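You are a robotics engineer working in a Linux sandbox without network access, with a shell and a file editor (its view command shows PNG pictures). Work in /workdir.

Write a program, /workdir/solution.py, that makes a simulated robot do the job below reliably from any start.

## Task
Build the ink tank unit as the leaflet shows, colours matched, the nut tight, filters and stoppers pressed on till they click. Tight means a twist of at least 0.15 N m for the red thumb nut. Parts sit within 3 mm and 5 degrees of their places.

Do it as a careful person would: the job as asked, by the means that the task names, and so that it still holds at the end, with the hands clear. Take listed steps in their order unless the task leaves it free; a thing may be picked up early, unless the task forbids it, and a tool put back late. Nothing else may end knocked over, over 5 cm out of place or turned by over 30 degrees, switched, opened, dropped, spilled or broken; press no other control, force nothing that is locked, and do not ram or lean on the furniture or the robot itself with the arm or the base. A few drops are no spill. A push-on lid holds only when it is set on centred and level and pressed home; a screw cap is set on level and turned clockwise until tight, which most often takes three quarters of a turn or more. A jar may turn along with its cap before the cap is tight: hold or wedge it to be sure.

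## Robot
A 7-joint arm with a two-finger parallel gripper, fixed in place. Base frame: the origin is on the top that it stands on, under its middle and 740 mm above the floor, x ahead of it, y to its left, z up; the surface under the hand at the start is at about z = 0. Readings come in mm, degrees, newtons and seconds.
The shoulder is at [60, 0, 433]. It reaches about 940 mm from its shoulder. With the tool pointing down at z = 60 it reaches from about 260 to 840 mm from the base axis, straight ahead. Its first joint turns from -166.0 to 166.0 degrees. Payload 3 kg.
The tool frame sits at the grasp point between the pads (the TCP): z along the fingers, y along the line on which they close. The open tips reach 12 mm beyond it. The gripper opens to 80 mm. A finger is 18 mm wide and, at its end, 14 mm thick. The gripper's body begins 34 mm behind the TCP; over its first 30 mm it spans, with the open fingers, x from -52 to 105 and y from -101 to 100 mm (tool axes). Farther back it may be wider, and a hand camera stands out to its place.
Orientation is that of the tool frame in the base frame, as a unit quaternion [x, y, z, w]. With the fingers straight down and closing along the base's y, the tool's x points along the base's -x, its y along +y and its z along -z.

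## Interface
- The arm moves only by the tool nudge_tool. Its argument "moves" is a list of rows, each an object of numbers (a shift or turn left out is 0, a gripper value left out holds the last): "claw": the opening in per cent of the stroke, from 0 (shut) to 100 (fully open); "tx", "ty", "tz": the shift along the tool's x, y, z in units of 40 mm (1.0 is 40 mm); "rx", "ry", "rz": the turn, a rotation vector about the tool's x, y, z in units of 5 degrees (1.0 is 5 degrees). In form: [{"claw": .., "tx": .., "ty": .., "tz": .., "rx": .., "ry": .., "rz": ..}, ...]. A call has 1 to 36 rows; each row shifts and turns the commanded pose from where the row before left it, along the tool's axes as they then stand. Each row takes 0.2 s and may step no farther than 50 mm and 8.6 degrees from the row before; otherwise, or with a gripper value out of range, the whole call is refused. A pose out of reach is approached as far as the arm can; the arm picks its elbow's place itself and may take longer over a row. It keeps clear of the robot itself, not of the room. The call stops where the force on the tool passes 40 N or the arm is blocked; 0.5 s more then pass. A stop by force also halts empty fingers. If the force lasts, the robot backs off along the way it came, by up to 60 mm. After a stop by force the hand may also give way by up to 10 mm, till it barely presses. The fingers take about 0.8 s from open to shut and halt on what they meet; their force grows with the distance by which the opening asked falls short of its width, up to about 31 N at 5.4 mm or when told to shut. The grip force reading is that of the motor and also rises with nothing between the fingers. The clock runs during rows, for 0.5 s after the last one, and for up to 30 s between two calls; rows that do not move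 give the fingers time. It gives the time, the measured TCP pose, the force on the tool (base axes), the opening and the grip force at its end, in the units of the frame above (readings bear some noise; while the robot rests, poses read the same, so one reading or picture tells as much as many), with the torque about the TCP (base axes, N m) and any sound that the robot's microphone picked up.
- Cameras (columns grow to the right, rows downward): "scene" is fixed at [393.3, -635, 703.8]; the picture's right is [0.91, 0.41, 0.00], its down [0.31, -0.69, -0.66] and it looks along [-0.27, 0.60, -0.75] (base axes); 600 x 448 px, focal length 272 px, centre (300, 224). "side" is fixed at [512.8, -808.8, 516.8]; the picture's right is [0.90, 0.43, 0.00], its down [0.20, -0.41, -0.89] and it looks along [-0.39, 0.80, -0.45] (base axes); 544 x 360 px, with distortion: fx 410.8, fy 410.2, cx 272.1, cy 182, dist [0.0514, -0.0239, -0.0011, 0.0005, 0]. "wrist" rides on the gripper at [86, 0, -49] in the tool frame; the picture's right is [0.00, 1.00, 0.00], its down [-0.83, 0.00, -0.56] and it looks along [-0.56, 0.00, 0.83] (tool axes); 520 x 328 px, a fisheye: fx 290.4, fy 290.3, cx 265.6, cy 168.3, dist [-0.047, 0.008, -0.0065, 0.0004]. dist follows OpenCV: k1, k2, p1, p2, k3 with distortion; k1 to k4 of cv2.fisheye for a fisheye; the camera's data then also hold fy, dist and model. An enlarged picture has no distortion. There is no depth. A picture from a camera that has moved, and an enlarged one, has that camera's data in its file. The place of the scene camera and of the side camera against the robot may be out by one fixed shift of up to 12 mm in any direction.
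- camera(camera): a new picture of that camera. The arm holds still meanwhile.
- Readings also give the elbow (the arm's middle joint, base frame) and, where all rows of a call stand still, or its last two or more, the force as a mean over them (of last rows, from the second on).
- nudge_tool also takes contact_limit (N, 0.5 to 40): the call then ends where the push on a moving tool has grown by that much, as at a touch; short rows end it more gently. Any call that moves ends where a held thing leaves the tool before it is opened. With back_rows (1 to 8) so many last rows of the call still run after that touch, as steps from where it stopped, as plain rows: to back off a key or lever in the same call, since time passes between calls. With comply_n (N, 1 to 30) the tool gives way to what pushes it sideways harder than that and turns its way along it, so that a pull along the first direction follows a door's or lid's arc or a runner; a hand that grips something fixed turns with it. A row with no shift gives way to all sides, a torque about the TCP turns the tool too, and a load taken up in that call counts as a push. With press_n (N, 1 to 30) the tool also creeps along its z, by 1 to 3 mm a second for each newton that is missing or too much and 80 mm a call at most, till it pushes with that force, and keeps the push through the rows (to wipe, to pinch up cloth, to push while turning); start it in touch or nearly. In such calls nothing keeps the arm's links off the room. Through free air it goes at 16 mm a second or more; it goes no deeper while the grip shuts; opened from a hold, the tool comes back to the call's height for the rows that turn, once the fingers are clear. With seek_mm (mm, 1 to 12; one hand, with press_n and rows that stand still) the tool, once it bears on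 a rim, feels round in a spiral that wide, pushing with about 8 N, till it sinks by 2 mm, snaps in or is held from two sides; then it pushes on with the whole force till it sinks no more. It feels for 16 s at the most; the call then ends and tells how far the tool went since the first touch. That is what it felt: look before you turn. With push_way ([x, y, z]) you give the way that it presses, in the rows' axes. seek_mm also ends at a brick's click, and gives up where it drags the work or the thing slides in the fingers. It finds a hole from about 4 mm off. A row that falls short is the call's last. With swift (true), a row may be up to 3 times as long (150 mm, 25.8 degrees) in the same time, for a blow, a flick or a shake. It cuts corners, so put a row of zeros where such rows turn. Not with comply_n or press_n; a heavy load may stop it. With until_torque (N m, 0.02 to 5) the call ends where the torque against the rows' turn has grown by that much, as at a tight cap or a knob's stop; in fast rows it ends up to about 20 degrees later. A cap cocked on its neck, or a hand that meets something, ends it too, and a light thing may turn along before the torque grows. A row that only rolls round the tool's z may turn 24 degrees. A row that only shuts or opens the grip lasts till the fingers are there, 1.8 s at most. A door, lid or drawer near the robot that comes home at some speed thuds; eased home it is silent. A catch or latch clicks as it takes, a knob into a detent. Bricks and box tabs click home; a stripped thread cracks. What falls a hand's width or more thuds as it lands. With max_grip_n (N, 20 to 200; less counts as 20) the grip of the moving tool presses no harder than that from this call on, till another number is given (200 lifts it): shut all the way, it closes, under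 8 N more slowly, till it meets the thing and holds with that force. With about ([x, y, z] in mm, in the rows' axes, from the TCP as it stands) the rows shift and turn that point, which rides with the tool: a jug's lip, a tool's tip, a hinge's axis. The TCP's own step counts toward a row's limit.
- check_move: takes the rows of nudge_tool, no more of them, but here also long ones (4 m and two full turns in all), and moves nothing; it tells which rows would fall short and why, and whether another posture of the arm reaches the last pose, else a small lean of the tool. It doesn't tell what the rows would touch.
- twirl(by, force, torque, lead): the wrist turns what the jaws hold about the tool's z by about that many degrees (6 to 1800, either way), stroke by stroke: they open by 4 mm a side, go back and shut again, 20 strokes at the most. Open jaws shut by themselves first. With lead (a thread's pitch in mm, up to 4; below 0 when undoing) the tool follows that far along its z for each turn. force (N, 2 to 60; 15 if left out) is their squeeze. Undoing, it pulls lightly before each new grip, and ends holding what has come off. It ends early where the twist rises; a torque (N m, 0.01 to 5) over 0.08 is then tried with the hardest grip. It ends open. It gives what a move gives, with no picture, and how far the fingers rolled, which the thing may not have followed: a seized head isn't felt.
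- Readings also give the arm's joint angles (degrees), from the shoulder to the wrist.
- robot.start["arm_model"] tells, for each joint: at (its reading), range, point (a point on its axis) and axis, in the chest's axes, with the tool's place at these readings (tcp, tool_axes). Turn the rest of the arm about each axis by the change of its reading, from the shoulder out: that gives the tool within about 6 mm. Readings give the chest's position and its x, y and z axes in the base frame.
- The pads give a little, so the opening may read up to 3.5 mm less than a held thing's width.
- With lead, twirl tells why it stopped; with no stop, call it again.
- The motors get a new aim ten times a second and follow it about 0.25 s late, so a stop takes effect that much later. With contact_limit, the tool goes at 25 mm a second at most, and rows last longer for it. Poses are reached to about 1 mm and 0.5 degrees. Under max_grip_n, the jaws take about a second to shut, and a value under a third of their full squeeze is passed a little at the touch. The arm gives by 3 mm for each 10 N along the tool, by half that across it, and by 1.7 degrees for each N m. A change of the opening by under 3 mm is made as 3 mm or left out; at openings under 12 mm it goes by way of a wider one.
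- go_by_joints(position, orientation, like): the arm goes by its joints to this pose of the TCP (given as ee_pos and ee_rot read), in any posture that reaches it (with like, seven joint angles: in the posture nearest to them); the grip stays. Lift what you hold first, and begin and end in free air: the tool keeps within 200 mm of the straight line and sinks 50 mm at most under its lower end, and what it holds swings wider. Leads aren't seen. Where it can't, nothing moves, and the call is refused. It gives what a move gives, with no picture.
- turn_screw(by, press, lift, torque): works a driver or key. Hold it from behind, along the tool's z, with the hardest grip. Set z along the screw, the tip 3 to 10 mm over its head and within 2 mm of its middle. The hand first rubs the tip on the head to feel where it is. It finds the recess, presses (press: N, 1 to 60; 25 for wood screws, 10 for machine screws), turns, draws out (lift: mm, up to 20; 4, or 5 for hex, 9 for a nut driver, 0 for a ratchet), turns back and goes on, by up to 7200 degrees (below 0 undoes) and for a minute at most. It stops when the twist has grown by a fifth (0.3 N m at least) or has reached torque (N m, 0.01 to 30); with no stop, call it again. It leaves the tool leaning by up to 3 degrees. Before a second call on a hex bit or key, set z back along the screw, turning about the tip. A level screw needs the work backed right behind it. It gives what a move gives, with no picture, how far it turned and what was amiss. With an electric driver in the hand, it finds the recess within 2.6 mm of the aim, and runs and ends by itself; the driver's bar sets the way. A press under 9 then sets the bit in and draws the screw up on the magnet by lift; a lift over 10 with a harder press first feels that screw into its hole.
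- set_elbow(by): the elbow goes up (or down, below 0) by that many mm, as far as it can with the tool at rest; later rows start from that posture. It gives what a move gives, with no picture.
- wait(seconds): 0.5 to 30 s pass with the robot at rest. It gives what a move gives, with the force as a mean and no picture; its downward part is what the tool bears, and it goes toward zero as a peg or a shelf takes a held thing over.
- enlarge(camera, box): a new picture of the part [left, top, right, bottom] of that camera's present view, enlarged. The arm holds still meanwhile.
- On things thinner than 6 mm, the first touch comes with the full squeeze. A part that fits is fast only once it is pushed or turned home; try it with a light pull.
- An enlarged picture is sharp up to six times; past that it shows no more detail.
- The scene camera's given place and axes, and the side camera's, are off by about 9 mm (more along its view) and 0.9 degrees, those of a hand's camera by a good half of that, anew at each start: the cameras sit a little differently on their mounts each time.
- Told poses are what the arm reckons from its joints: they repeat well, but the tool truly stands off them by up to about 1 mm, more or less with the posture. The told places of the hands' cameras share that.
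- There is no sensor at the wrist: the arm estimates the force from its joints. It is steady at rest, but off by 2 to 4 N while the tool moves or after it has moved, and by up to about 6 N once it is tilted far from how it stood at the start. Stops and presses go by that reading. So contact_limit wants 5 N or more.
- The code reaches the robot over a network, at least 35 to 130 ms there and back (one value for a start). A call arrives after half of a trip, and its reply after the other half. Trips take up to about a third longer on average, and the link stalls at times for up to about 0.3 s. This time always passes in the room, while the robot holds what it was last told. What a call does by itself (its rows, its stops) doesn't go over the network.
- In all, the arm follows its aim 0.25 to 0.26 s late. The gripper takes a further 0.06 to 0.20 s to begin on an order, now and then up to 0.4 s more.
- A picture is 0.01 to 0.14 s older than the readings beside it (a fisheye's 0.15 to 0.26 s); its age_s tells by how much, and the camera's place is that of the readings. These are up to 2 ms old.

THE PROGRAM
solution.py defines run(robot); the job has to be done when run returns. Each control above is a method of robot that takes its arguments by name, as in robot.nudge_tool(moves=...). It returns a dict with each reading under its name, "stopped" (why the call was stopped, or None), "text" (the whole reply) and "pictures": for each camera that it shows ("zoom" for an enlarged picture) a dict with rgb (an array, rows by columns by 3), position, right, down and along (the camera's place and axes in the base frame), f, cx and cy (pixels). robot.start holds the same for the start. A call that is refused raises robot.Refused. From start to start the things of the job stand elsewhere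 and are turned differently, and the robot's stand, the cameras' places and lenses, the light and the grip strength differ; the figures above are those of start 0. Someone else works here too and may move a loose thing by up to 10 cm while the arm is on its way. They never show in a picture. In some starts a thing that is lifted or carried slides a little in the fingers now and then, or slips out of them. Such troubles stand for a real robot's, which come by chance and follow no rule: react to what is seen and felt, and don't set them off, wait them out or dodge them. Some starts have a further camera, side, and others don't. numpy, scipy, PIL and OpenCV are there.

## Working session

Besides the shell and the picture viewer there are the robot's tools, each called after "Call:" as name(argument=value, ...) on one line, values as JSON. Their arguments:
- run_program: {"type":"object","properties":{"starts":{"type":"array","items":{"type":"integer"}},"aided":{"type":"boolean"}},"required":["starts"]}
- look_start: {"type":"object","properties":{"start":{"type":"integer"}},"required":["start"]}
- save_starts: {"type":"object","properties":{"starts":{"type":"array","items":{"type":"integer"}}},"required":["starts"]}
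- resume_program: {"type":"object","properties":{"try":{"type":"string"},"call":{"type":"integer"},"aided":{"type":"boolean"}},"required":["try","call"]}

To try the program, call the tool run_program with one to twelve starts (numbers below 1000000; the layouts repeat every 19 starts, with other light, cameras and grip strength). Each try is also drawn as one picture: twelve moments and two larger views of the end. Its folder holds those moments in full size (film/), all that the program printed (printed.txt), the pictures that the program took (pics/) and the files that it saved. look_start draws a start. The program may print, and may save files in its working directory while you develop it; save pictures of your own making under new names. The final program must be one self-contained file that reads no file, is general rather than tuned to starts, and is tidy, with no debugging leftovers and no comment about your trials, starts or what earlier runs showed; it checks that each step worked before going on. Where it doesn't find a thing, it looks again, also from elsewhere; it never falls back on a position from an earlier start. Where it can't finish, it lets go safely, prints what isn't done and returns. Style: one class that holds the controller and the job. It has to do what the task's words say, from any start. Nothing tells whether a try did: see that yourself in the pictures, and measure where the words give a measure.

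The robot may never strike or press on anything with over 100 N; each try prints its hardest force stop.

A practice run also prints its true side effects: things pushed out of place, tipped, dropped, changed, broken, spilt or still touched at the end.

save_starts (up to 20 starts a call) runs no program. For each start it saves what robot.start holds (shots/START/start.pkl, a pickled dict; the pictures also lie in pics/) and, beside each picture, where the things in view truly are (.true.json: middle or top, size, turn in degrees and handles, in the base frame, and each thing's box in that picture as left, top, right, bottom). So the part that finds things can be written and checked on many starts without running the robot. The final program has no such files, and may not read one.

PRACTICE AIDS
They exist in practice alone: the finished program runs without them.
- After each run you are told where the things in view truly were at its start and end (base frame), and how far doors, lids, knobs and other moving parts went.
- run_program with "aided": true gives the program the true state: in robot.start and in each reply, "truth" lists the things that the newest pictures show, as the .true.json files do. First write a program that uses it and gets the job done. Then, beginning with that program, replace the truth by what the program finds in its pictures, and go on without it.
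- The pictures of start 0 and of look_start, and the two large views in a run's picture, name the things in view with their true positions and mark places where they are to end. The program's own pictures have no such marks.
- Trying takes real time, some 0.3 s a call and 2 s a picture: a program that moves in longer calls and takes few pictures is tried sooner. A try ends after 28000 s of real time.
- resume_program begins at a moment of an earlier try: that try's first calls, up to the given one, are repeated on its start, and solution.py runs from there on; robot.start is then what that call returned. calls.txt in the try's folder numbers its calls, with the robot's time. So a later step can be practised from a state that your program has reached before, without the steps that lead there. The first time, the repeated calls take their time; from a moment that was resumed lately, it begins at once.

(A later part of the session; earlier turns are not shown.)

```bash
cd /workdir && cat src/h_job.py
```

```text
    # ------------------------------------------------------------------ handling

    def lower(self, goal, slow):
        """Goes down to the goal, the last `slow` mm gently. Gives the height that is left if a touch stops it."""
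        above = raised(goal, min(slow, self.tool[2, 3] - goal[2, 3]))
        reply = self.nudge(self.rows(above, 5.0) + self.rows(goal, 1.5, start=above), contact_limit=TOUCH)
        return self.tool[2, 3] - goal[2, 3] if reply["stopped"] else 0.0

    def press(self, force, **options):
        """Pushes straight down."""
        return self.nudge([{}] * 10, press_n=force, push_way=(-self.tool[2, :3]).tolist(), **options)

    def check_hold(self):
        if self.gap < self.held.width - 4:
            raise RuntimeError(f"the {self.held.name} slipped in the fingers")

    def let_go(self, slack, rise):
        """Opens the fingers a little, notes where the part stays and goes up."""
        thing, self.held = self.held, None
        self.place(thing, self.tool @ thing.grip, 2.0)
        self.set_opening(max(thing.width + slack, self.gap))
        self.line(raised(self.tool, rise), 10.0)

    def pick(self, thing, take):
        """Takes a part, after a last look at it from just above, and lifts it."""
        self.set_opening(take.opening)
        self.go(take.joints)
        fit = self.settled(thing, thing.pose, [self.look(self.middle(thing), CLOSE_UP[thing.kind][1])])
        change = fit.pose @ np.linalg.inv(thing.pose)
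        if fit.views and (fit.share < SEEN - 0.1 or np.linalg.norm(turn_of(change)) > 8
                          or np.linalg.norm(self.middle(thing, fit.pose) - self.middle(thing)) > 3.5):
            raise RuntimeError(f"the {thing.name} is no longer where it was")
        self.place(thing, fit.pose)
        goal = change @ take.tool
        self.line(raised(goal, self.tool[2, 3] - goal[2, 3]))
        if self.lower(goal, 4.0) > 3.0:
            raise RuntimeError(f"something was in the way of the fingers at the {thing.name}")
        self.held, thing.grip, thing.width = thing, np.linalg.inv(self.tool) @ goal @ take.grip, take.width
        thing.grip[1, 3] -= self.middle(thing, thing.grip)[1]
        self.set_opening(0)
        self.rest()
        if not -4.0 < self.gap - take.width < 1.5:
            self.let_go(SLACK, 0)
            raise RuntimeError(f"the fingers didn't get a good hold of the {thing.name}")
        start = self.tool
        for shift in self.way_up():
            self.line(pose(shift) @ start, 10.0)
        self.check_hold()

    def check_grip(self):
        """Sees how the part lies in the fingers."""
        thing = self.held
        self.check_hold()
        frame = self.tool @ thing.grip
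        view = self.look(self.middle(thing, frame), {"tank": 130, "bar": 200}.get(thing.kind, 45))
        pads, fits = self.tool @ pose((0, 0, PAD_Z)), []
        for turn, search, play in [(0, 0, 1), (0, 4, 1), (0, 0, 6)] + [(turn, 8, 6) for turn in (0, 10, -10, 22, -22, 40, -40)]:
            guess = pads @ pose(turn=(0, turn, 0)) @ np.linalg.inv(pads) @ frame
            fits.append(self.fit(thing, guess, [view], search, (1.2, 0.3, 1.2, 0.7, play, 0.7), pads, slop=0.1))
            fits[-1].evidence -= 0.1 * play
            if fits[0].share > SEEN + 0.3:
                break
        best = max(fits, key=lambda fit: fit.evidence)
        if best.share < SEEN - 0.1:
            raise RuntimeError(f"I can't make out how the {thing.name} lies in the fingers")
        thing.grip = np.linalg.inv(self.tool) @ best.pose

    def lay_down(self):
        """Lays the held part on a clear place, so that it is well to take again."""
        thing = self.held
        plan = next(filter(None, (self.laying(thing, thing.grip, thing.width, *rests) for rests in self.resting_poses(thing))), None)
        if plan is None:
            raise RuntimeError(f"I find no place to lay the {thing.name} down")
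        self.go(plan.joints)
        self.check_hold()
        self.lower(raised(plan.tool, -4.0), 14.0)
        self.let_go(SLACK, APPROACH)

    # ------------------------------------------------------------------ assembling

    def sight_unit(self, thing):
        """Renews from here where the unit stands, and the tank on which a part is to sit. Gives the picture."""
        view = self.look(self.seat(thing)[:3, 3], 160)
        level = raised(self.holder.pose, TABLE - self.holder.pose[2, 3])
        fit = max((self.fit(self.holder, level, [view], search, (3, 3, 0.4, 0.05, 0.05, 1), slop=0.05) for search in (0, 6)),
                  key=lambda fit: fit.evidence)
        if fit.share < SEEN - 0.15:
            self.holder.doubt = 5.0
            raise RuntimeError("the unit is no longer where it was")
        self.place(self.holder, fit.pose)
        if thing.kind in PORT_Y:
            tank = self.things[f"{thing.colour} tank"]
            fit = self.fit(tank, tank.pose, [view], 1, (0.5, 0.5, 0.2, 0.2, 0.2, 0.7), slop=0.05)
            if fit.share > SEEN:
                self.place(tank, fit.pose)
        return view

    def over_seat(self, thing, frame):
        """How high a part at this pose is above its seat, or None if it isn't in line with that."""
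        offset = np.linalg.inv(self.seat(thing)) @ frame
        upright = (abs(offset[2, 2]) if thing.kind in ("nut", "bar") else offset[2, 2]) > 0.985
        x, y, z = self.middle(thing, offset)
        return z - MIDDLE[thing.kind] if upright and np.hypot(x, y) < 4 else None

    def sight_in(self, thing):
        """Brings the held part over its seat by sight. Gives the tool's pose with the part home."""
        for _ in range(3):
            plan = self.setting(thing, thing.grip, thing.width)
            if plan.cost == np.inf or not self.fit_grip(thing.kind, thing.grip):
                raise RuntimeError(f"the {thing.name} can't be set in as it is held")
            self.go(plan.joints)
            planned = self.seat(thing) @ plan.spin @ np.linalg.inv(thing.grip)
            self.check_grip()
            self.sight_unit(thing)
            goal = self.seat(thing) @ plan.spin @ np.linalg.inv(thing.grip)
            change = np.linalg.inv(planned) @ goal
            if np.linalg.norm(change[:3, 3]) < 4 and np.linalg.norm(turn_of(change)) < 3:
                self.line(raised(goal, self.tool[2, 3] - goal[2, 3]))
                return goal
        raise RuntimeError(f"the {thing.name} doesn't stay put in the fingers")

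    def set_on(self, thing):
        """Feels the held part onto its seat, and presses it on if it is one that clicks."""
        entry, clicks = ENTRY[thing.kind], thing.kind in PORT_Y
        for _ in range(3):
            goal = self.sight_in(thing)
            self.clicked = False
            if self.lower(raised(goal, entry - 2), 6.0) < 0.5:
                self.lower(raised(goal, -1.0), 6.0)
            self.check_hold()
            if self.tool[2, 3] - goal[2, 3] > (8.0 if thing.kind == "nut" else 2.0) or clicks and not self.clicked:
                self.press(PRESS[thing.kind], seek_mm=3 if thing.kind in TURNED else 4)
                self.check_hold()
            left = self.tool[2, 3] - goal[2, 3]
            if self.clicked or left < (entry - 1.5 if thing.kind in TURNED else 3.0):
                thing.begun = True
                return
            self.line(raised(self.tool, HOVER[thing.kind] - left), 10.0)
        raise RuntimeError(f"the {thing.name} doesn't go in")

    def height_on_seat(self, thing):
        """How far above its seat a part stands, as seen from here."""
        view, seat = self.sight_unit(thing), self.seat(thing)
        if thing.kind in TURNED:
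            view = self.look(self.middle(thing, seat), 70)
        tilt = 3 if thing.kind in TURNED else 1
        fit = max((self.fit(thing, raised(seat, height), [view], search, (0.5, 0.5, 3, tilt, tilt, 1), slop=0.2)
                   for height in (0, 3, 6, 9) for search in (0, 2)), key=lambda fit: fit.evidence)
        height = self.over_seat(thing, fit.pose)
        if fit.share < SEEN - 0.05 or height is None:
            thing.begun = False
            raise RuntimeError(f"I don't see the {thing.name} on its seat")
        self.place(thing, raised(seat, height), 0.3)
        return height

    def come_over(self, thing, tools, opening):
        """Takes the empty hand above the best of some poses at a part on its seat. Gives that pose, set by sight."""
        joints, costs = self.ways_down(tools, self.obstacles(thing), opening, HOVER[thing.kind])
        if thing.kind == "nut":
            costs += self.twirl_costs(joints)
        if costs.min() == np.inf:
            raise RuntimeError(f"I find no way to the {thing.name}")
        self.set_opening(opening)
        self.go(joints[costs.argmin()])
        before = thing.pose[:3, 3]
        self.height_on_seat(thing)
        goal = pose(thing.pose[:3, 3] - before) @ tools[costs.argmin()]
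        self.line(raised(goal, self.tool[2, 3] - goal[2, 3]))
        return goal

    def tighten(self, nut):
        """Runs the nut down the stud till the twist is reached. Tells whether it was."""
        if self.held is None:
            grips = spun(hand_pose(carry(nut.pose, (0, 0, GRIP_AT["nut"][0] + PAD_Z)), 0), 20)
            if self.lower(self.come_over(nut, grips, nut.width + 12), 4.0) > 2:
                raise RuntimeError("something was in the way of the fingers at the nut")
            self.held, nut.grip = nut, np.linalg.inv(self.tool) @ nut.pose
        start, tight = self.tool[:2, 3], False
        for _ in range(14):
            tight = "rose to the torque" in self.note(self.robot.twirl(by=300, torque=TIGHT, lead=THREAD_PITCH))["text"]
            if tight or self.room(self.joints)[:6].min() < 3 or np.linalg.norm(self.tool[:2, 3] - start) > 4:
                break
        self.let_go(SLACK, HOVER["nut"])
        return tight

    def press_home(self, thing):
        """Presses on a part's top with the shut fingers. Tells whether it clicked."""
        top = carry(thing.pose, (0, 0, TURNED[thing.kind][-1][2]))
        self.clicked = False
        self.lower(raised(self.come_over(thing, spun(hand_pose(top + (0, 0, FINGER_TIP), 0), 15), 0.0), -5.0), 9.0)
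        self.press(PRESS[thing.kind] + 2)
        self.line(raised(self.tool, HOVER[thing.kind]), 10.0)
        return self.clicked

    def make_fast(self, thing):
        """Lets go of a part on its seat, tightens it or presses it home, and checks that it sits."""
        if thing.kind == "nut":
            sits = self.tighten(thing) and self.height_on_seat(thing) < 1.8
        elif thing.kind in PORT_Y:
            sits = self.held is thing and self.clicked
            if self.held:
                self.let_go(RELEASE, HOVER[thing.kind])
                self.place(thing, raised(self.seat(thing), 2.0), 0.3)
            sits = sits or self.press_home(thing) or self.press_home(thing) or self.height_on_seat(thing) < 0.7
        else:
            if self.held:
                self.let_go(SLACK, 45.0)
            sits = thing.begun = self.height_on_seat(thing) < 2.0
        if not sits:
            raise RuntimeError(f"the {thing.name} doesn't sit fast yet")
        self.place(thing, self.seat(thing), 0.3)
        thing.seated = True

    # ------------------------------------------------------------------ the job

    def work_on(self, thing):
        """One go at a part: finds it, takes it, and builds it in or lays it down better."""
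        if self.holder.doubt > 1:
            self.locate(self.holder)
        if not (self.held or thing.begun):
            self.locate(thing)
            height = self.over_seat(thing, thing.pose)
            thing.begun = height is not None and height < (ENTRY[thing.kind] if thing.kind in TURNED else 2.0) and (
                thing.kind != "tank" or thing.pose[:3, 1] @ self.holder.pose[:3, 1] > 0)
        if not (self.held or thing.begun):
            self.watch_tanks(self.middle(thing))
            take = self.direct_take(thing)
            self.pick(thing, take or self.roundabout_take(thing))
            if not take:
                return self.lay_down()
        if not thing.begun:
            self.set_on(thing)
        self.make_fast(thing)

    def recover(self):
        """Gets the hand up after something went wrong, and empty unless it is the unit that has moved."""
        thing = self.held
        if thing:
            height = self.over_seat(thing, self.tool @ thing.grip)
            if thing.begun or height is not None and height < ENTRY[thing.kind] - 1.5:
                self.let_go(RELEASE if thing.kind in PORT_Y else SLACK, 0.0)
        self.rest()
        if self.held and self.gap < 2.5:
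            self.held, fallen = None, self.tool @ thing.grip
            self.place(thing, raised(fallen, TABLE - corners(self.solids(thing.kind, fallen))[:, 2].min()), 5.0)
            thing.tries -= 0.8
        for rise in (60, 40, 20, 10):
            tools = np.array([raised(self.tool, height) for height in np.linspace(0, rise, 7)])
            gaps = self.clearance(tools, self.screens(), self.gap, load=self.load())
            if self.tool[2, 3] < 160 and gaps.min() >= min(gaps[0], 2) - 1:
                self.line(tools[-1], 10.0)
                break
        if self.held and self.holder.doubt <= 1:
            self.lay_down()

    def next_part(self):
        """The part to work on: of the first kind that isn't built in, the one that gave the least trouble."""
        for kind in ("tank", "bar", "nut", "filter", "stopper"):
            waiting = [thing for thing in self.things.values() if thing.kind == kind and not thing.seated]
            if waiting:
                return self.held or min(waiting, key=lambda thing: (thing.doubt < 5, thing.tries // 2))
        return None

    def stand_clear(self):
        """Lets go of anything held where it can do no harm, and takes the hand away."""
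        def set_down():
            if self.held:
                self.lower(raised(self.tool, -self.tool[2, 3]), 30.0)
                self.let_go(SLACK, APPROACH)

        for step in (self.recover, self.recover, set_down, lambda: self.go_high(heading(self.tool[:3, 3]))):
            with suppress(RuntimeError, self.robot.Refused):
                step()

    def build(self):
        troubles = 0
        while (thing := self.next_part()) and thing.tries < MOST_TRIES and troubles < MOST_TROUBLES:
            try:
                if troubles:
                    self.recover()
                thing = self.next_part()
                thing.tries += 1
                if self.known_ground is None:
                    self.get_bearings()
                    self.survey()
                self.work_on(thing)
                troubles = 0
            except (RuntimeError, self.robot.Refused) as trouble:
                print(f"Trouble with the {thing.name}: {trouble}.")
                troubles += 1
        self.stand_clear()
        missing = [thing.name for thing in self.things.values() if thing.kind in ENTRY and not thing.seated]
        print(f"Not done: {', '.join(missing)}." if missing else "The ink tank unit is built.")


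def run(robot):
    InkUnitBuilder(robot).build()
```

```bash
cd /workdir && cat src/b_shapes.py src/c_motion.py
```

```text
def hidden(eye, points, boxes):
    """Which points lie in or behind one of the boxes, seen from the eye."""
    frames, halves = np.array([b[0] for b in boxes]), np.array([b[1] for b in boxes])
    start = np.einsum("bji,bj->bi", frames[:, :3, :3], eye - frames[:, :3, 3])[:, None]
    rays = (points - eye) @ frames[:, :3, :3] + 1e-9
    low, high = (-halves[:, None] - start) / rays, (halves[:, None] - start) / rays
    enter, leave = np.minimum(low, high).max(axis=2), np.maximum(low, high).min(axis=2)
    return np.any((0 < enter) & (enter < np.minimum(leave, 1)), axis=0)


def pierced(eye, points, planes, depth):
    """Which rays from the eye through the points enter a convex solid before `depth` times their length."""
    rates = (points - eye) @ planes[:, :3].T + 1e-9
    cuts = -(planes[:, :3] @ eye + planes[:, 3] + 0.1) / rates
    return np.where(rates < 0, cuts, 0).max(axis=1) < np.where(rates > 0, cuts, depth).min(axis=1).clip(max=depth)


def ring(radius, height, y=0.0):
    angles = np.radians(np.arange(0, 360, 15))
    return np.column_stack([radius * np.cos(angles), y + radius * np.sin(angles), np.full(24, height)])


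def solid(tone, points):
    """A convex piece of a thing that shows in a tone."""
    points = np.array(list(points), float)
    return SimpleNamespace(tone=tone, points=points, planes=np.unique(ConvexHull(points).equations.round(5), axis=0))


def patch(tone, points, facing):
    """A flat piece that shows from one side."""
    return SimpleNamespace(tone=tone, points=np.array(list(points), float), planes=None, facing=unit(facing))


def lathed(tone, radius, foot, top, lower=0.0, upper=0.0, y=0.0):
    return solid(tone, np.vstack([ring(radius - lower, foot, y), ring(radius, foot + lower, y),
                                  ring(radius, top - upper, y), ring(radius - upper, top, y)]))


def rounded(tone, half, height, radius):
    """A block with rounded edges."""
    signs = np.array(list(product((-1, 1), repeat=3)))
    core = signs * (np.array((*half, height / 2)) - radius) + (0, 0, height / 2)
    return solid(tone, (core[:, None] + signs[:, None] * radius * unit(signs[1:] > 0)).reshape(-1, 3))


def woodwork(kind):
    """A tray's wooden blocks, by two corners each, and its wooden cylinders, as x, y, radius and top."""
    (x, y), rests = TRAY_HALF, BAR_RESTS * (kind == "tray")
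    blocks = [((side * x, -y), (side * (x - TRAY_RIM), y)) for side in (-1, 1)]
    blocks += [((-x, side * y), (x, side * (y - TRAY_RIM))) for side in (-1, 1)]
    blocks += [(np.subtract(rest, REST_HALF), np.add(rest, REST_HALF)) for rest in rests]
    return ([((*low, TRAY_FLOOR + 1), (*high, WOOD_TOP)) for low, high in blocks],
            [(x, y, radius, top) for x in RACK_X * (kind == "rack") for radius, top, y in RACK_ROWS])


@lru_cache(maxsize=None)
def pieces(kind, colour):
    """What a thing looks like."""
    up, front = (0, 0, 1), (0, -1, 0)
    if kind == "nut":
        return [lathed(colour, *TURNED[kind][0]), patch("dark", ring(3, 15), up), patch("dark", ring(3, 0), (0, 0, -1))]
    if kind in TURNED:
        tones = ("white", colour, "white") if kind == "filter" else (colour, colour)
        return [lathed(tone, *part) for tone, part in zip(tones, TURNED[kind])]
    if kind == "bar":
        x, y, z = BAR_HALF
        return [patch("white", product((0.5 - x, x - 0.5), (0.1 - y, y - 0.1), [z]), up), patch("dark", ring(BAR_HOLE, z), up)]
    if kind == "fingers":
        x, back, tip, inner = 8.65, -4.5, 10.7, SIGHT_GAP / 2
        return [part for side in (-1, 1) for part in (
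            patch("black", product([x], (side * inner, side * (inner + 9.33)), (back, tip)), (1, 0, 0)),
            patch("white", product([x], (side * (inner + 9.33), side * (inner + 14.2)), (back, tip)), (1, 0, 0)),
            patch("black", product((-x, x), (side * inner, side * (inner + 8.2)), [back]), (0, 0, -1)))]
    if colour == "wood":
        blocks, cylinders = woodwork(kind)
        return ([solid(colour, product(*zip(*block))) for block in blocks]
                + [solid(colour, np.vstack([ring(radius, z, y) for z in (TRAY_FLOOR, top)]) + (x, 0, 0))
                   for x, y, radius, top in cylinders])
    if kind == "leaflet":
        edges = ((0, 2), (LEAFLET_RUN, LEAFLET_TOP))
        return [patch("white", [(side * LEAFLET_WIDTH / 2, *edge) for side in (-1, 1) for edge in edges],
                      (0, -LEAFLET_TOP, LEAFLET_RUN))]
    if kind == "tank":
        top = TANK_HEIGHT + PORT_HEIGHT
        return [rounded(colour, TANK_HALF, TANK_HEIGHT, TANK_ROUND),
                patch("edge", product(*((0.5 - half, half - 0.5) for half in TANK_HALF), [TANK_HEIGHT - 0.5]), up),
                lathed("edge", 7.5, TANK_HEIGHT, top, 0, 0.5, PORT_Y["stopper"]),
                lathed("edge", 3.0, TANK_HEIGHT, top, 0, 0.7, PORT_Y["filter"]),
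                patch("dark", ring(4.9, top, PORT_Y["stopper"]), up),
                patch("white", product((-13, 13), [-TANK_HALF[1] - 0.1], (33, 68)), front)]
    x, y = np.add(BAY_HALF, BAY_WALL)
    found = [rounded("black", (115, 45), 9.2, 1.5),
             lathed("dark", 5, 8, POST_TOP), lathed("dark", 3, POST_TOP, STUD_TOP, 0, 1)]
    for side in (-1, 1):
        ends = side * (BAY_X["yellow"] - x), side * (BAY_X["black"] + x)
        found += [solid(None, product(ends, (-y, y), (8, BAY_RIM))), patch("white", product(ends, (-y, y), [BAY_RIM]), up)]
    for tone, middle in BAY_X.items():
        found.append(patch("dark", product(middle + BAY_HALF[0] * np.array((-1, 1)), (-BAY_HALF[1], BAY_HALF[1]), [BAY_RIM]), up))
        found.append(patch(tone, product((middle - 17, middle + 17), [-y - 0.2], (16, 29)), front))
        if tone in HUES:
            found.append(patch(tone, product((middle - 17, middle + 17), (-41, -30.7), [9.8]), up))
    return found


def chroma(logs):
    """The colour of pixels, given by the logarithms of red, green and blue, as complex numbers."""
    return logs @ np.array([0.707 + 0.408j, -0.707 + 0.408j, -0.816j], np.complex64)


def toned(logs, tone):
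    """How strongly pixels show a tone."""
    if tone in HUES:
        along = chroma(logs) * np.exp(-1j * np.radians(HUES[tone])).astype(np.complex64)
        return 0.5 * np.maximum(along.real - 2 * np.abs(along.imag), 0)
    return logs @ np.full(3, 1 / 3 if tone == "white" else -1 / 3, np.float32)


def eye_of(picture):
    """A picture's camera as a pose: x to the right, y down, z along the view."""
    eye = pose(picture["position"])
    eye[:3, :3] = Rotation.from_matrix(np.array([picture[key] for key in ("right", "down", "along")]).T).as_matrix()
    return eye


def project(view, points):
    """Pixels and depths of points."""
    local = (points - view.eye[:3, 3]) @ view.eye[:3, :3]
    return view.centre + view.f * local[..., :2] / np.maximum(local[..., 2:], 1), local[..., 2]


def on_plane(view, pixels, height):
    """The points at a height that pixels show."""
    rays = (pixels - view.centre) @ view.eye[:3, :2].T + view.f * view.eye[:3, 2]
    return view.eye[:3, 3] + rays * (height - view.eye[2, 3]) / np.minimum(rays[..., 2:], -1)


def in_picture(view, pixels, margin=4):
    return np.all((pixels >= margin) & (pixels < np.array(view.logs.shape[1::-1]) - margin), axis=-1)


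def outline(view, thing, frame, spacing):
    """Points on the contours that a thing shows at a pose: places, pixels, outward normals and tones."""
    eye, parts = carry(np.linalg.inv(frame), view.eye[:3, 3]), pieces(thing.kind, thing.colour)
    places, normals, tones = [np.zeros((0, 3))], [np.zeros((0, 2))], []
    for part in parts:
        if part.tone is None or part.planes is None and unit(eye - part.points.mean(axis=0)) @ part.facing < 0.17:
            continue
        pixels, depths = project(view, carry(frame, part.points))
        if depths.min() < 2:
            continue
        loop = cv2.convexHull(pixels.astype(np.float32), returnPoints=False)[:, 0]
        sides = part.points[np.roll(loop, -1)] - part.points[loop]
        lengths = np.linalg.norm(pixels[np.roll(loop, -1)] - pixels[loop], axis=1) * depths.mean() / view.f + 1e-9
        count = int(np.clip(lengths.sum() / spacing, 10, 150))
        along = (np.arange(count) + 0.5) / count * lengths.sum()
        side = np.searchsorted(np.cumsum(lengths), along)
        points = part.points[loop[side]] + sides[side] * (1 - (np.cumsum(lengths)[side] - along) / lengths[side])[:, None]
        keep = np.ones(count, bool)
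        for other in parts:
            if other is not part and other.planes is not None:
                keep &= ~pierced(eye, points, other.planes, 9.0 if other.tone == part.tone in (*COLOURS, "wood") else 1.0)
        places.append(carry(frame, points[keep]))
        normals.append(unit(pixels[np.roll(loop, -1)] - pixels[loop])[side[keep], ::-1] * (1, -1))
        tones += [part.tone] * keep.sum()
    places = np.vstack(places)
    return SimpleNamespace(places=places, pixels=project(view, places)[0], normals=np.vstack(normals), tones=np.array(tones, str))


def contrasts(view, contour, shifts, width):
    """How well the tones inside and outside a contour agree with the picture, for each shift of it (-1 to 1)."""
    total, weight = np.zeros(len(shifts), np.float32), 1e-6
    for tone in set(contour.tones):
        key = tone, int(round(2 * np.log2(width)))
        if key not in view.blurred:
            image = toned(view.logs, tone)
            if tone in ("black", "white"):
                image = image - 1.5 * np.maximum(np.abs(chroma(view.logs)) - 0.2, 0)
            image = cv2.GaussianBlur(image, (0, 0), width / 2.5)
            view.blurred[key] = np.pad(image, 1, constant_values=np.nan)
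        image, some = view.blurred[key], contour.tones == tone
        sides = []
        for way in (-width, width):
            grid = (shifts[:, None] + contour.pixels[some] + way * contour.normals[some] + 1.5).astype(np.int32)
            sides.append(image[grid[..., 1].clip(0, image.shape[0] - 1), grid[..., 0].clip(0, image.shape[1] - 1)])
        step = np.nan_to_num(sides[0] - sides[1])
        step = np.abs(step) if tone == "edge" else step
        total += np.mean(step / (np.abs(step) + 0.1), axis=1) * np.sqrt(some.sum())
        weight += np.sqrt(some.sum())
    return total / weight


def edges(view, contour, reach):
    """For each contour point, how far out along its normal the best edge of its tone lies, and its strength (0 to 1)."""
    steps = np.arange(-np.ceil(reach) - 3, np.ceil(reach) + 3.1, 0.5)
    grid = contour.pixels[:, None] + steps[:, None] * contour.normals[:, None]
    sideways = contour.normals[:, None, ::-1] * (1.5, -1.5)
    logs = sum(cv2.remap(view.logs, (grid + way * sideways).astype(np.float32), None, cv2.INTER_LINEAR,
                         borderMode=cv2.BORDER_REPLICATE) for way in (-1, 0, 1)) / 3
    slopes, steps = np.zeros((len(grid), len(steps) - 4)), steps[2:-2]
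    for tone in set(contour.tones):
        some = contour.tones == tone
        profile = toned(logs[some], tone)
        slope = profile[:, :-4] - profile[:, 4:]
        slopes[some] = slope if tone in HUES else np.maximum(slope, -slope if tone == "edge" else -0.4 * slope)
    peaks = np.where((slopes > 0.02) & (slopes >= np.roll(slopes, 1, 1)) & (slopes > np.roll(slopes, -1, 1)), slopes, 0)
    neutral = np.isin(contour.tones, ("black", "white"))
    peaks[neutral] *= np.abs(chroma(logs[neutral, :-4])) < 0.45
    each = np.arange(len(grid))
    best = np.argmax(np.sqrt(peaks) * np.exp(-0.5 * (steps / reach) ** 2) * (np.abs(steps) <= reach), axis=1)
    changes = np.exp(logs[:, :-4]) - np.exp(logs[:, 4:])
    weights = np.maximum(np.sum(changes * changes[each, best][:, None], axis=2), 1e-6) ** 3
    weights *= np.abs(steps - steps[best, None]) <= 2.5
    return weights @ steps / weights.sum(axis=1), np.minimum(peaks[each, best] / 0.06, 1)

class InkUnitBuilder:
    """The controller (kinematics, planning, moves, sight) and the job."""

    def __init__(self, robot):
        self.robot = robot
        names = [("holder", "holder", "magenta"), ("leaflet", "leaflet", None),
                 ("fittings tray", "rack", "wood"), ("tank tray", "tray", "wood")]
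        names += [(f"{colour} tank", "tank", colour) for colour in COLOURS] + [("thumb nut", "nut", "red")]
        names += [(f"{colour} {kind}", kind, colour) for kind in ("filter", "stopper") for colour in COLOURS]
        self.things = {name: SimpleNamespace(name=name, kind=kind, colour=colour, pose=None, grip=None, width=None,
                                             doubt=5.0, tries=0, begun=False, seated=False)
                       for name, kind, colour in names + [("clamp bar", "bar", None)]}
        self.holder, self.leaflet = self.things["holder"], self.things["leaflet"]
        self.trays = [thing for thing in self.things.values() if thing.colour == "wood"]
        self.held, self.clicked, self.known_ground = None, False, None
        self.note(robot.start)
        self.lens = robot.start["pictures"]["wrist"]
        self.camera = np.linalg.inv(self.tool) @ eye_of(self.lens)
        self.mount = np.zeros(6)
        model = robot.start["arm_model"]
        chest = np.array(robot.start["chest position"], float)
        self.zero, self.limits = np.array(model["at"]), np.array(model["range"])
        self.pivots, self.axes = np.array(model["point"]) + chest, unit(model["axis"])
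        self.zero_tool = pose(np.array(model["tcp"]) + chest)
        self.zero_tool[:3, :3] = Rotation.from_matrix(np.array(model["tool_axes"]).T).as_matrix()

    def note(self, reply):
        """Keeps the readings of a reply. A hard knock or a loss ends whatever was being done."""
        self.tool = pose(reply["ee_pos"])
        self.tool[:3, :3] = Rotation.from_quat(reply["ee_rot"]).as_matrix()
        self.joints = np.array(reply["joint angles"], float)
        self.gap = reply["finger_gap"]
        self.clicked |= "snap" in str(reply.get("heard"))
        if any(words in str(reply.get("stopped")) for words in ("passed its limit", "left the tool")):
            raise RuntimeError(reply["stopped"].split(";")[0])
        return reply

    # ------------------------------------------------------------------ kinematics

    def forward(self, joints):
        """Tool poses, joint pivots and joint axes for rows of joint angles."""
        moved = np.tile(np.eye(4), (len(joints), 1, 1))
        pivots, axes = [], []
        for angles, pivot, axis in zip((joints - self.zero).T, self.pivots, self.axes):
            pivots.append(moved[:, :3, :3] @ pivot + moved[:, :3, 3])
            axes.append(moved[:, :3, :3] @ axis)
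            step = np.tile(np.eye(4), (len(joints), 1, 1))
            step[:, :3, :3] = turns(axis, angles)
            step[:, :3, 3] = pivot - step[:, :3, :3] @ pivot
            moved = moved @ step
        return moved @ self.zero_tool, np.stack(pivots, 1), np.stack(axes, 1)

    def follow(self, goals, seeds):
        """Joint angles near the seeds for tool poses, and which of the poses they reach."""
        goals = np.array(goals)
        joints = np.array(np.broadcast_to(seeds, (len(goals), 7)), float)
        for _ in range(25):
            tools, pivots, axes = self.forward(joints)
            miss = np.hstack([(goals[:, :3, 3] - tools[:, :3, 3]) / 250,
                              np.radians(turn_of(goals @ np.linalg.inv(tools)))])
            if np.abs(miss).max() < 1e-4:
                break
            jacobian = np.concatenate([np.cross(axes, tools[:, None, :3, 3] - pivots) / 250, axes], 2)
            normal = jacobian.transpose(0, 2, 1) @ jacobian + 2e-4 * np.eye(6)
            step = np.degrees(jacobian @ np.linalg.solve(normal, miss[..., None]))[..., 0]
            joints += step / np.maximum(1, np.abs(step).max(axis=1, keepdims=True) / 15)
            joints = np.clip(joints, self.limits[:, 0] + 1, self.limits[:, 1] - 1)
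        return joints, np.linalg.norm(miss, axis=1) < 0.003

    def solutions(self, goals):
        """For each tool pose a row of postures that reach it, spread over the last joint's range, with costs."""
        shoulder, elbow, wrist, flange = self.pivots[[1, 3, 5, 6]]
        axes, moved = self.axes, (np.array(goals) @ np.linalg.inv(self.zero_tool))[:, None]
        roll = np.arange(self.limits[6, 0] + 8, self.limits[6, 1] - 7, 6.0) - self.zero[6]
        turn = moved[..., :3, :3] @ turns(axes[6], -roll)
        reach = turned(moved[..., :3, :3], flange) + moved[..., :3, 3] + turned(turn, wrist - flange) - shoulder
        fore, upper = wrist - elbow, shoulder - elbow
        cosine = (fore @ fore + upper @ upper - np.sum(reach * reach, -1)) / (2 * np.linalg.norm(fore) * np.linalg.norm(upper))
        folded = angle_about(axes[3], fore, upper)
        bend = folded - np.sign(folded) * np.degrees(np.arccos(np.where(np.abs(cosine) < 0.99, cosine, np.nan)))
        found = []
        for wrist_branch in (1, -1):
            twist, tilt = two_angles(axes[4], axes[5], -turned(np.swapaxes(turn, -1, -2), reach),
                                     turned(turns(axes[3], -bend), upper) - fore, wrist_branch)
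            rest = turn @ turns(axes[5], -tilt) @ turns(axes[4], -twist) @ turns(axes[3], -bend)
            for shoulder_branch in (1, -1):
                pan, lean = two_angles(axes[0], axes[1], axes[2], turned(rest, axes[2]), shoulder_branch)
                swivel = angle_about(axes[2], axes[1], turned(turns(axes[1], -lean) @ turns(axes[0], -pan) @ rest, axes[1]))
                found.append(np.stack([pan, lean, swivel, bend, twist, tilt, roll + 0 * pan], -1))
        middle = self.limits.mean(axis=1)
        joints = (np.concatenate(found, 1) + self.zero - middle + 180) % 360 - 180 + middle
        room = self.room(joints)
        costs = (np.sum(12 / np.maximum(room, 1), -1) + (joints[..., 2] / 45) ** 2 + (joints[..., 4] / 90) ** 2
                 + np.maximum(-joints[..., 1] - 20, 0) / 5 + np.maximum(joints[..., 4] - 90, 0) / 10)
        allowed = (room.min(axis=-1) > 3.5) & (np.abs(joints[..., 2]) < 85) & (joints[..., 1] > -35)
        return joints, np.where(allowed, costs, np.inf)

    def room(self, joints):
        """How far joints are from their limits."""
        return np.minimum(joints - self.limits[:, 0], self.limits[:, 1] - joints)

    def postures(self, tools, boxes, rise=0.0):
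        """The best posture at `rise` above each tool pose from which the arm can come down to it, and its cost."""
        low, costs = self.solutions(tools)
        high, high_costs = self.solutions(raised(tools, rise)) if rise else (low, costs)
        costs = np.maximum(costs, high_costs) + np.nan_to_num(np.abs(high - low).max(axis=-1), nan=np.inf) ** 2 / 900
        row, some = np.nonzero(costs < np.minimum(costs.min(axis=1, keepdims=True) + 2.5, 1e3))
        gaps = np.minimum(self.arm_clearance(low[row, some], boxes), self.arm_clearance(high[row, some], boxes))
        total = np.full(costs.shape, np.inf)
        total[row, some] = np.where(gaps > 0, costs[row, some] + 10 / np.maximum(gaps, 1), np.inf)
        return high[np.arange(len(high)), total.argmin(axis=1)], total.min(axis=1)

    # ------------------------------------------------------------------ clearance

    @staticmethod
    def solids(kind, frame, pad=0.0):
        """The boxes that a thing of this kind fills; with the leaflet go the wall behind it and the cupboard above."""
        if kind in TURNED:
            return [b for radius, foot, top, _, _ in TURNED[kind] for b in drum(radius, foot, top, frame, pad)]
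        if kind == "bar":
            return [box(-np.array(BAR_HALF), BAR_HALF, frame, pad)]
        if kind == "tank":
            (x, y), top = TANK_HALF, TANK_HEIGHT + PORT_HEIGHT
            return [box((-x, -y, 0), (x, y, TANK_HEIGHT), frame, pad),
                    box((-3, PORT_Y["filter"] - 3, TANK_HEIGHT), (3, PORT_Y["filter"] + 3, top), frame, pad),
                    *drum(7.5, TANK_HEIGHT, top, frame @ pose((0, PORT_Y["stopper"], 0)), pad)]
        if kind in ("tray", "rack"):
            blocks, cylinders = woodwork(kind)
            return [box(*block, frame, pad) for block in blocks] + [
                b for x, y, radius, top in cylinders for b in drum(radius, 0, top, frame @ pose((x, y, 0)), pad)]
        if kind == "holder":
            return [box((-115, -45, 0), (115, 45, BAY_FLOOR), frame, pad),
                    box((-101, -28.5, 0), (101, 28.5, BAY_RIM), frame, pad),
                    box((-5, -5, 0), (5, 5, POST_TOP), frame, pad), box((-3, -3, 0), (3, 3, STUD_TOP), frame, pad)]
        slope = np.degrees(np.arctan2(LEAFLET_TOP, LEAFLET_RUN))
        half, length = LEAFLET_WIDTH / 2, np.hypot(LEAFLET_RUN, LEAFLET_TOP)
        return [box((-half, 0, -110), (half, length, 0), frame @ pose(turn=(slope, 0, 0)), pad + 6),
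                box((-2000, LEAFLET_DEPTH - 20, -100), (2000, 1000, 2000), frame),
                box((-2000, LEAFLET_DEPTH - 400, CUPBOARD), (2000, 1000, 2000), frame)]

    def obstacles(self, *ignored):
        """The boxes of the robot's stand and of all things but the ignored and the held one."""
        boxes = [box((-212, -142, 62), (147, 217, 102)), box((-100, -95, 100), (100, 95, 125)),
                 box((-220, 120, 100), (-120, 220, 1500)), *drum(125, 0, 62),
                 *drum(72, 100, 300, pose(self.pivots[0] * (1, 1, 0))),
                 *drum(95, 300, 490, pose(self.pivots[0] * (1, 1, 0)))]
        for thing in self.things.values():
            if thing.pose is not None and thing is not self.held and all(thing is not i for i in ignored):
                boxes += self.solids(thing.kind, thing.pose, thing.doubt)
        return boxes

    def floors(self):
        """The boxes of the table and of the trays' floors."""
        return [box((-3000, -3000, -500), (3000, 3000, 0))] + [
            box((*np.negative(TRAY_HALF), -9), (*TRAY_HALF, TRAY_FLOOR - TABLE), tray.pose)
            for tray in self.trays if tray.pose is not None]

    def floor_at(self, point):
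        return TRAY_FLOOR if any(tray.pose is not None and np.all(np.abs(carry(np.linalg.inv(tray.pose), point)[:2]) < TRAY_HALF)
                                 for tray in self.trays) else TABLE

    @staticmethod
    def hand_boxes(opening, closed=None):
        """The hand's boxes, with a margin on all but the fingers, which may sweep to `closed`."""
        inner, outer = (opening if closed is None else closed) / 2, opening / 2
        boxes = [box((-19, -101, -60), (19, 101, -34), pad=2), box((-26, -101, -80), (26, 101, -48), pad=2),
                 box((-32, -104, -140), (32, 104, -66), pad=3), box((-52, -18, -76), (-20, 18, -42), pad=2),
                 box((-17, -16, -26), (17, 16, 1), pose((86, 0, -49), (0, -34, 0)), 4),
                 box((20, -8, -100), (90, 8, -66), pad=3), box((-48, -48, -262), (48, 48, -100), pad=6)]
        for side in (1, -1):
            boxes += [box((-8.7, side * inner, -6), (8.7, side * (outer + 14.2), FINGER_TIP)),
                      box((-9.5, side * (inner + 6), -14), (9.5, side * (outer + 19), -6)),
                      box((-10.5, side * (inner + 6), -34), (10.5, side * (outer + 26), -14))]
        return boxes

    def clearance(self, tools, boxes, opening, closed=None, load=(), most=25.0):
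        """Least gap between the boxes and the hand with its load, for each tool pose."""
        parts = self.hand_boxes(opening, closed) + list(load)
        frames = np.reshape(tools, (-1, 1, 4, 4)) @ np.array([part[0] for part in parts])
        return box_gaps(frames, np.array([part[1] for part in parts]), boxes, most)

    def arm_clearance(self, joints, boxes):
        """Least gap between the boxes and the forearm, which bulges to one side at the wrist, for each posture."""
        _, pivots, axes = self.forward(joints)
        frames = np.tile(np.eye(4), (len(joints), 1, 1, 1))
        frames[:, 0, :3, :3] = np.stack([np.cross(axes[:, 5], axes[:, 4]), axes[:, 5], axes[:, 4]], 2)
        frames[:, 0, :3, 3] = pivots[:, 5] + 38 * axes[:, 5] - 75 * axes[:, 4]
        return box_gaps(frames, np.array([(52.0, 94.0, 126.0)]), boxes + self.floors(), 25.0)

    def load(self):
        """The held thing's boxes in the tool's frame."""
        return self.solids(self.held.kind, self.held.grip, 1.0) if self.held else []

    # ------------------------------------------------------------------ moves

    def rows(self, goal, step=30.0, turn=6.0, start=None):
        """Rows that lead straight to the goal."""
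        change = np.linalg.inv(self.tool if start is None else start) @ goal
        shift, twist = change[:3, 3], turn_of(change)
        count = int(np.ceil(max(np.linalg.norm(shift) / step, np.linalg.norm(twist) / turn, 1e-6)))
        rows = []
        for done in range(count):
            local = pose(turn=twist * done / count)[:3, :3].T @ shift
            values = np.concatenate([local / 40, twist / 5]) / count
            rows.append(dict(zip(("tx", "ty", "tz", "rx", "ry", "rz"), values.tolist())))
        return rows

    def nudge(self, rows, **options):
        for first in range(0, len(rows), 36):
            reply = self.note(self.robot.nudge_tool(moves=rows[first:first + 36], **options))
            if reply["stopped"]:
                break
        return reply

    def line(self, goal, step=30.0):
        if self.nudge(self.rows(goal, step))["stopped"]:
            raise RuntimeError("the arm was held up")

    def rest(self):
        self.note(self.robot.wait(seconds=0.5))

    def set_opening(self, opening):
        self.nudge([{"claw": float(np.clip(opening / 0.8, 0, 100))}])

    def go(self, joints):
        if not self.travel(joints):
            raise RuntimeError("I find no clear way for the arm")

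    def path_gaps(self, stations, boxes):
        """Gaps along straight joint moves through the stations."""
        path = []
        for first, second in zip(stations, stations[1:]):
            ends = self.forward(np.array([first, second]))[0][:, :3, 3]
            count = 3 + int(np.abs(second - first).max() / 6 + np.linalg.norm(ends[1] - ends[0]) / 20)
            path.append(np.linspace(first, second, count))
        path = np.vstack(path)
        return np.minimum(self.clearance(self.forward(path)[0], boxes, self.gap, load=self.load()),
                          self.arm_clearance(path, boxes))

    def route(self, joints):
        """Stations of a clear way by the joints from here to there, or None."""
        boxes = self.obstacles() + self.floors()
        ends = np.array([self.joints, joints])
        tools = self.forward(ends)[0]
        ways = [[]]
        for height in (150, 200, 260, 330, 400):
            lifts = [raised(tool, max(0.0, height - tool[2, 3])) for tool in tools]
            above, reached = self.follow(lifts, ends)
            for side in np.flatnonzero(~reached):
                lifts[side][:2, 3] = self.pivots[0, :2] + 450 * unit(lifts[side][:2, 3] - self.pivots[0, :2])
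                above[side] = self.follow([lifts[side]], ends[side])[0][0]
            between = np.array([0, -10, 0, 145, 0, 45, 0]) + above.mean(axis=0) * (1, 0, 0, 0, 0, 0, 1)
            between[0] += above[:, 2].mean()
            ways += [[above[0]], [above[1]], list(above), [above[0], between, above[1]]]
        best, best_gap = None, 0.0
        for way in ways:
            stations = [ends[0], *way, ends[1]]
            gaps = self.path_gaps(stations, boxes)
            count = np.arange(len(gaps))
            wanted = np.minimum(np.minimum(gaps[0] - 1 + 2 * count, gaps[-1] - 1 + 2 * count[::-1]), 25)
            if np.all(gaps >= wanted):
                return stations
            least = np.min(gaps - np.minimum(wanted, min(gaps[0], gaps[-1], 9) - 1.5))
            if least > best_gap:
                best, best_gap = stations, least
        return best

    def hop(self, joints, halvings=3):
        """One straight move by the joints, made in halves if it is refused. Tells whether it got there."""
        goal = self.forward(joints[None])[0][0]
        try:
            reply = self.note(self.robot.go_by_joints(
                position=goal[:3, 3].tolist(), like=joints.tolist(),
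                orientation=Rotation.from_matrix(goal[:3, :3]).as_quat().tolist()))
        except self.robot.Refused:
            return halvings > 0 and all(self.hop(end, halvings - 1) for end in ((self.joints + joints) / 2, joints))
        if reply["stopped"]:
            raise RuntimeError("the arm was held up")
        return True

    def travel(self, joints):
        """Goes by the joints to a posture, round all known things. Tells whether it got there."""
        stations = self.route(joints)
        if stations is None:
            return False
        for first, second in zip(stations, stations[1:]):
            hops = int(np.ceil(np.max((np.abs(second - first) - 0.5) / (50, 50, 50, 50, 50, 50, 100 if self.held else 400))))
            if not all(self.hop(end) for end in np.linspace(first, second, hops + 1)[1:]):
                return False
        return True
```

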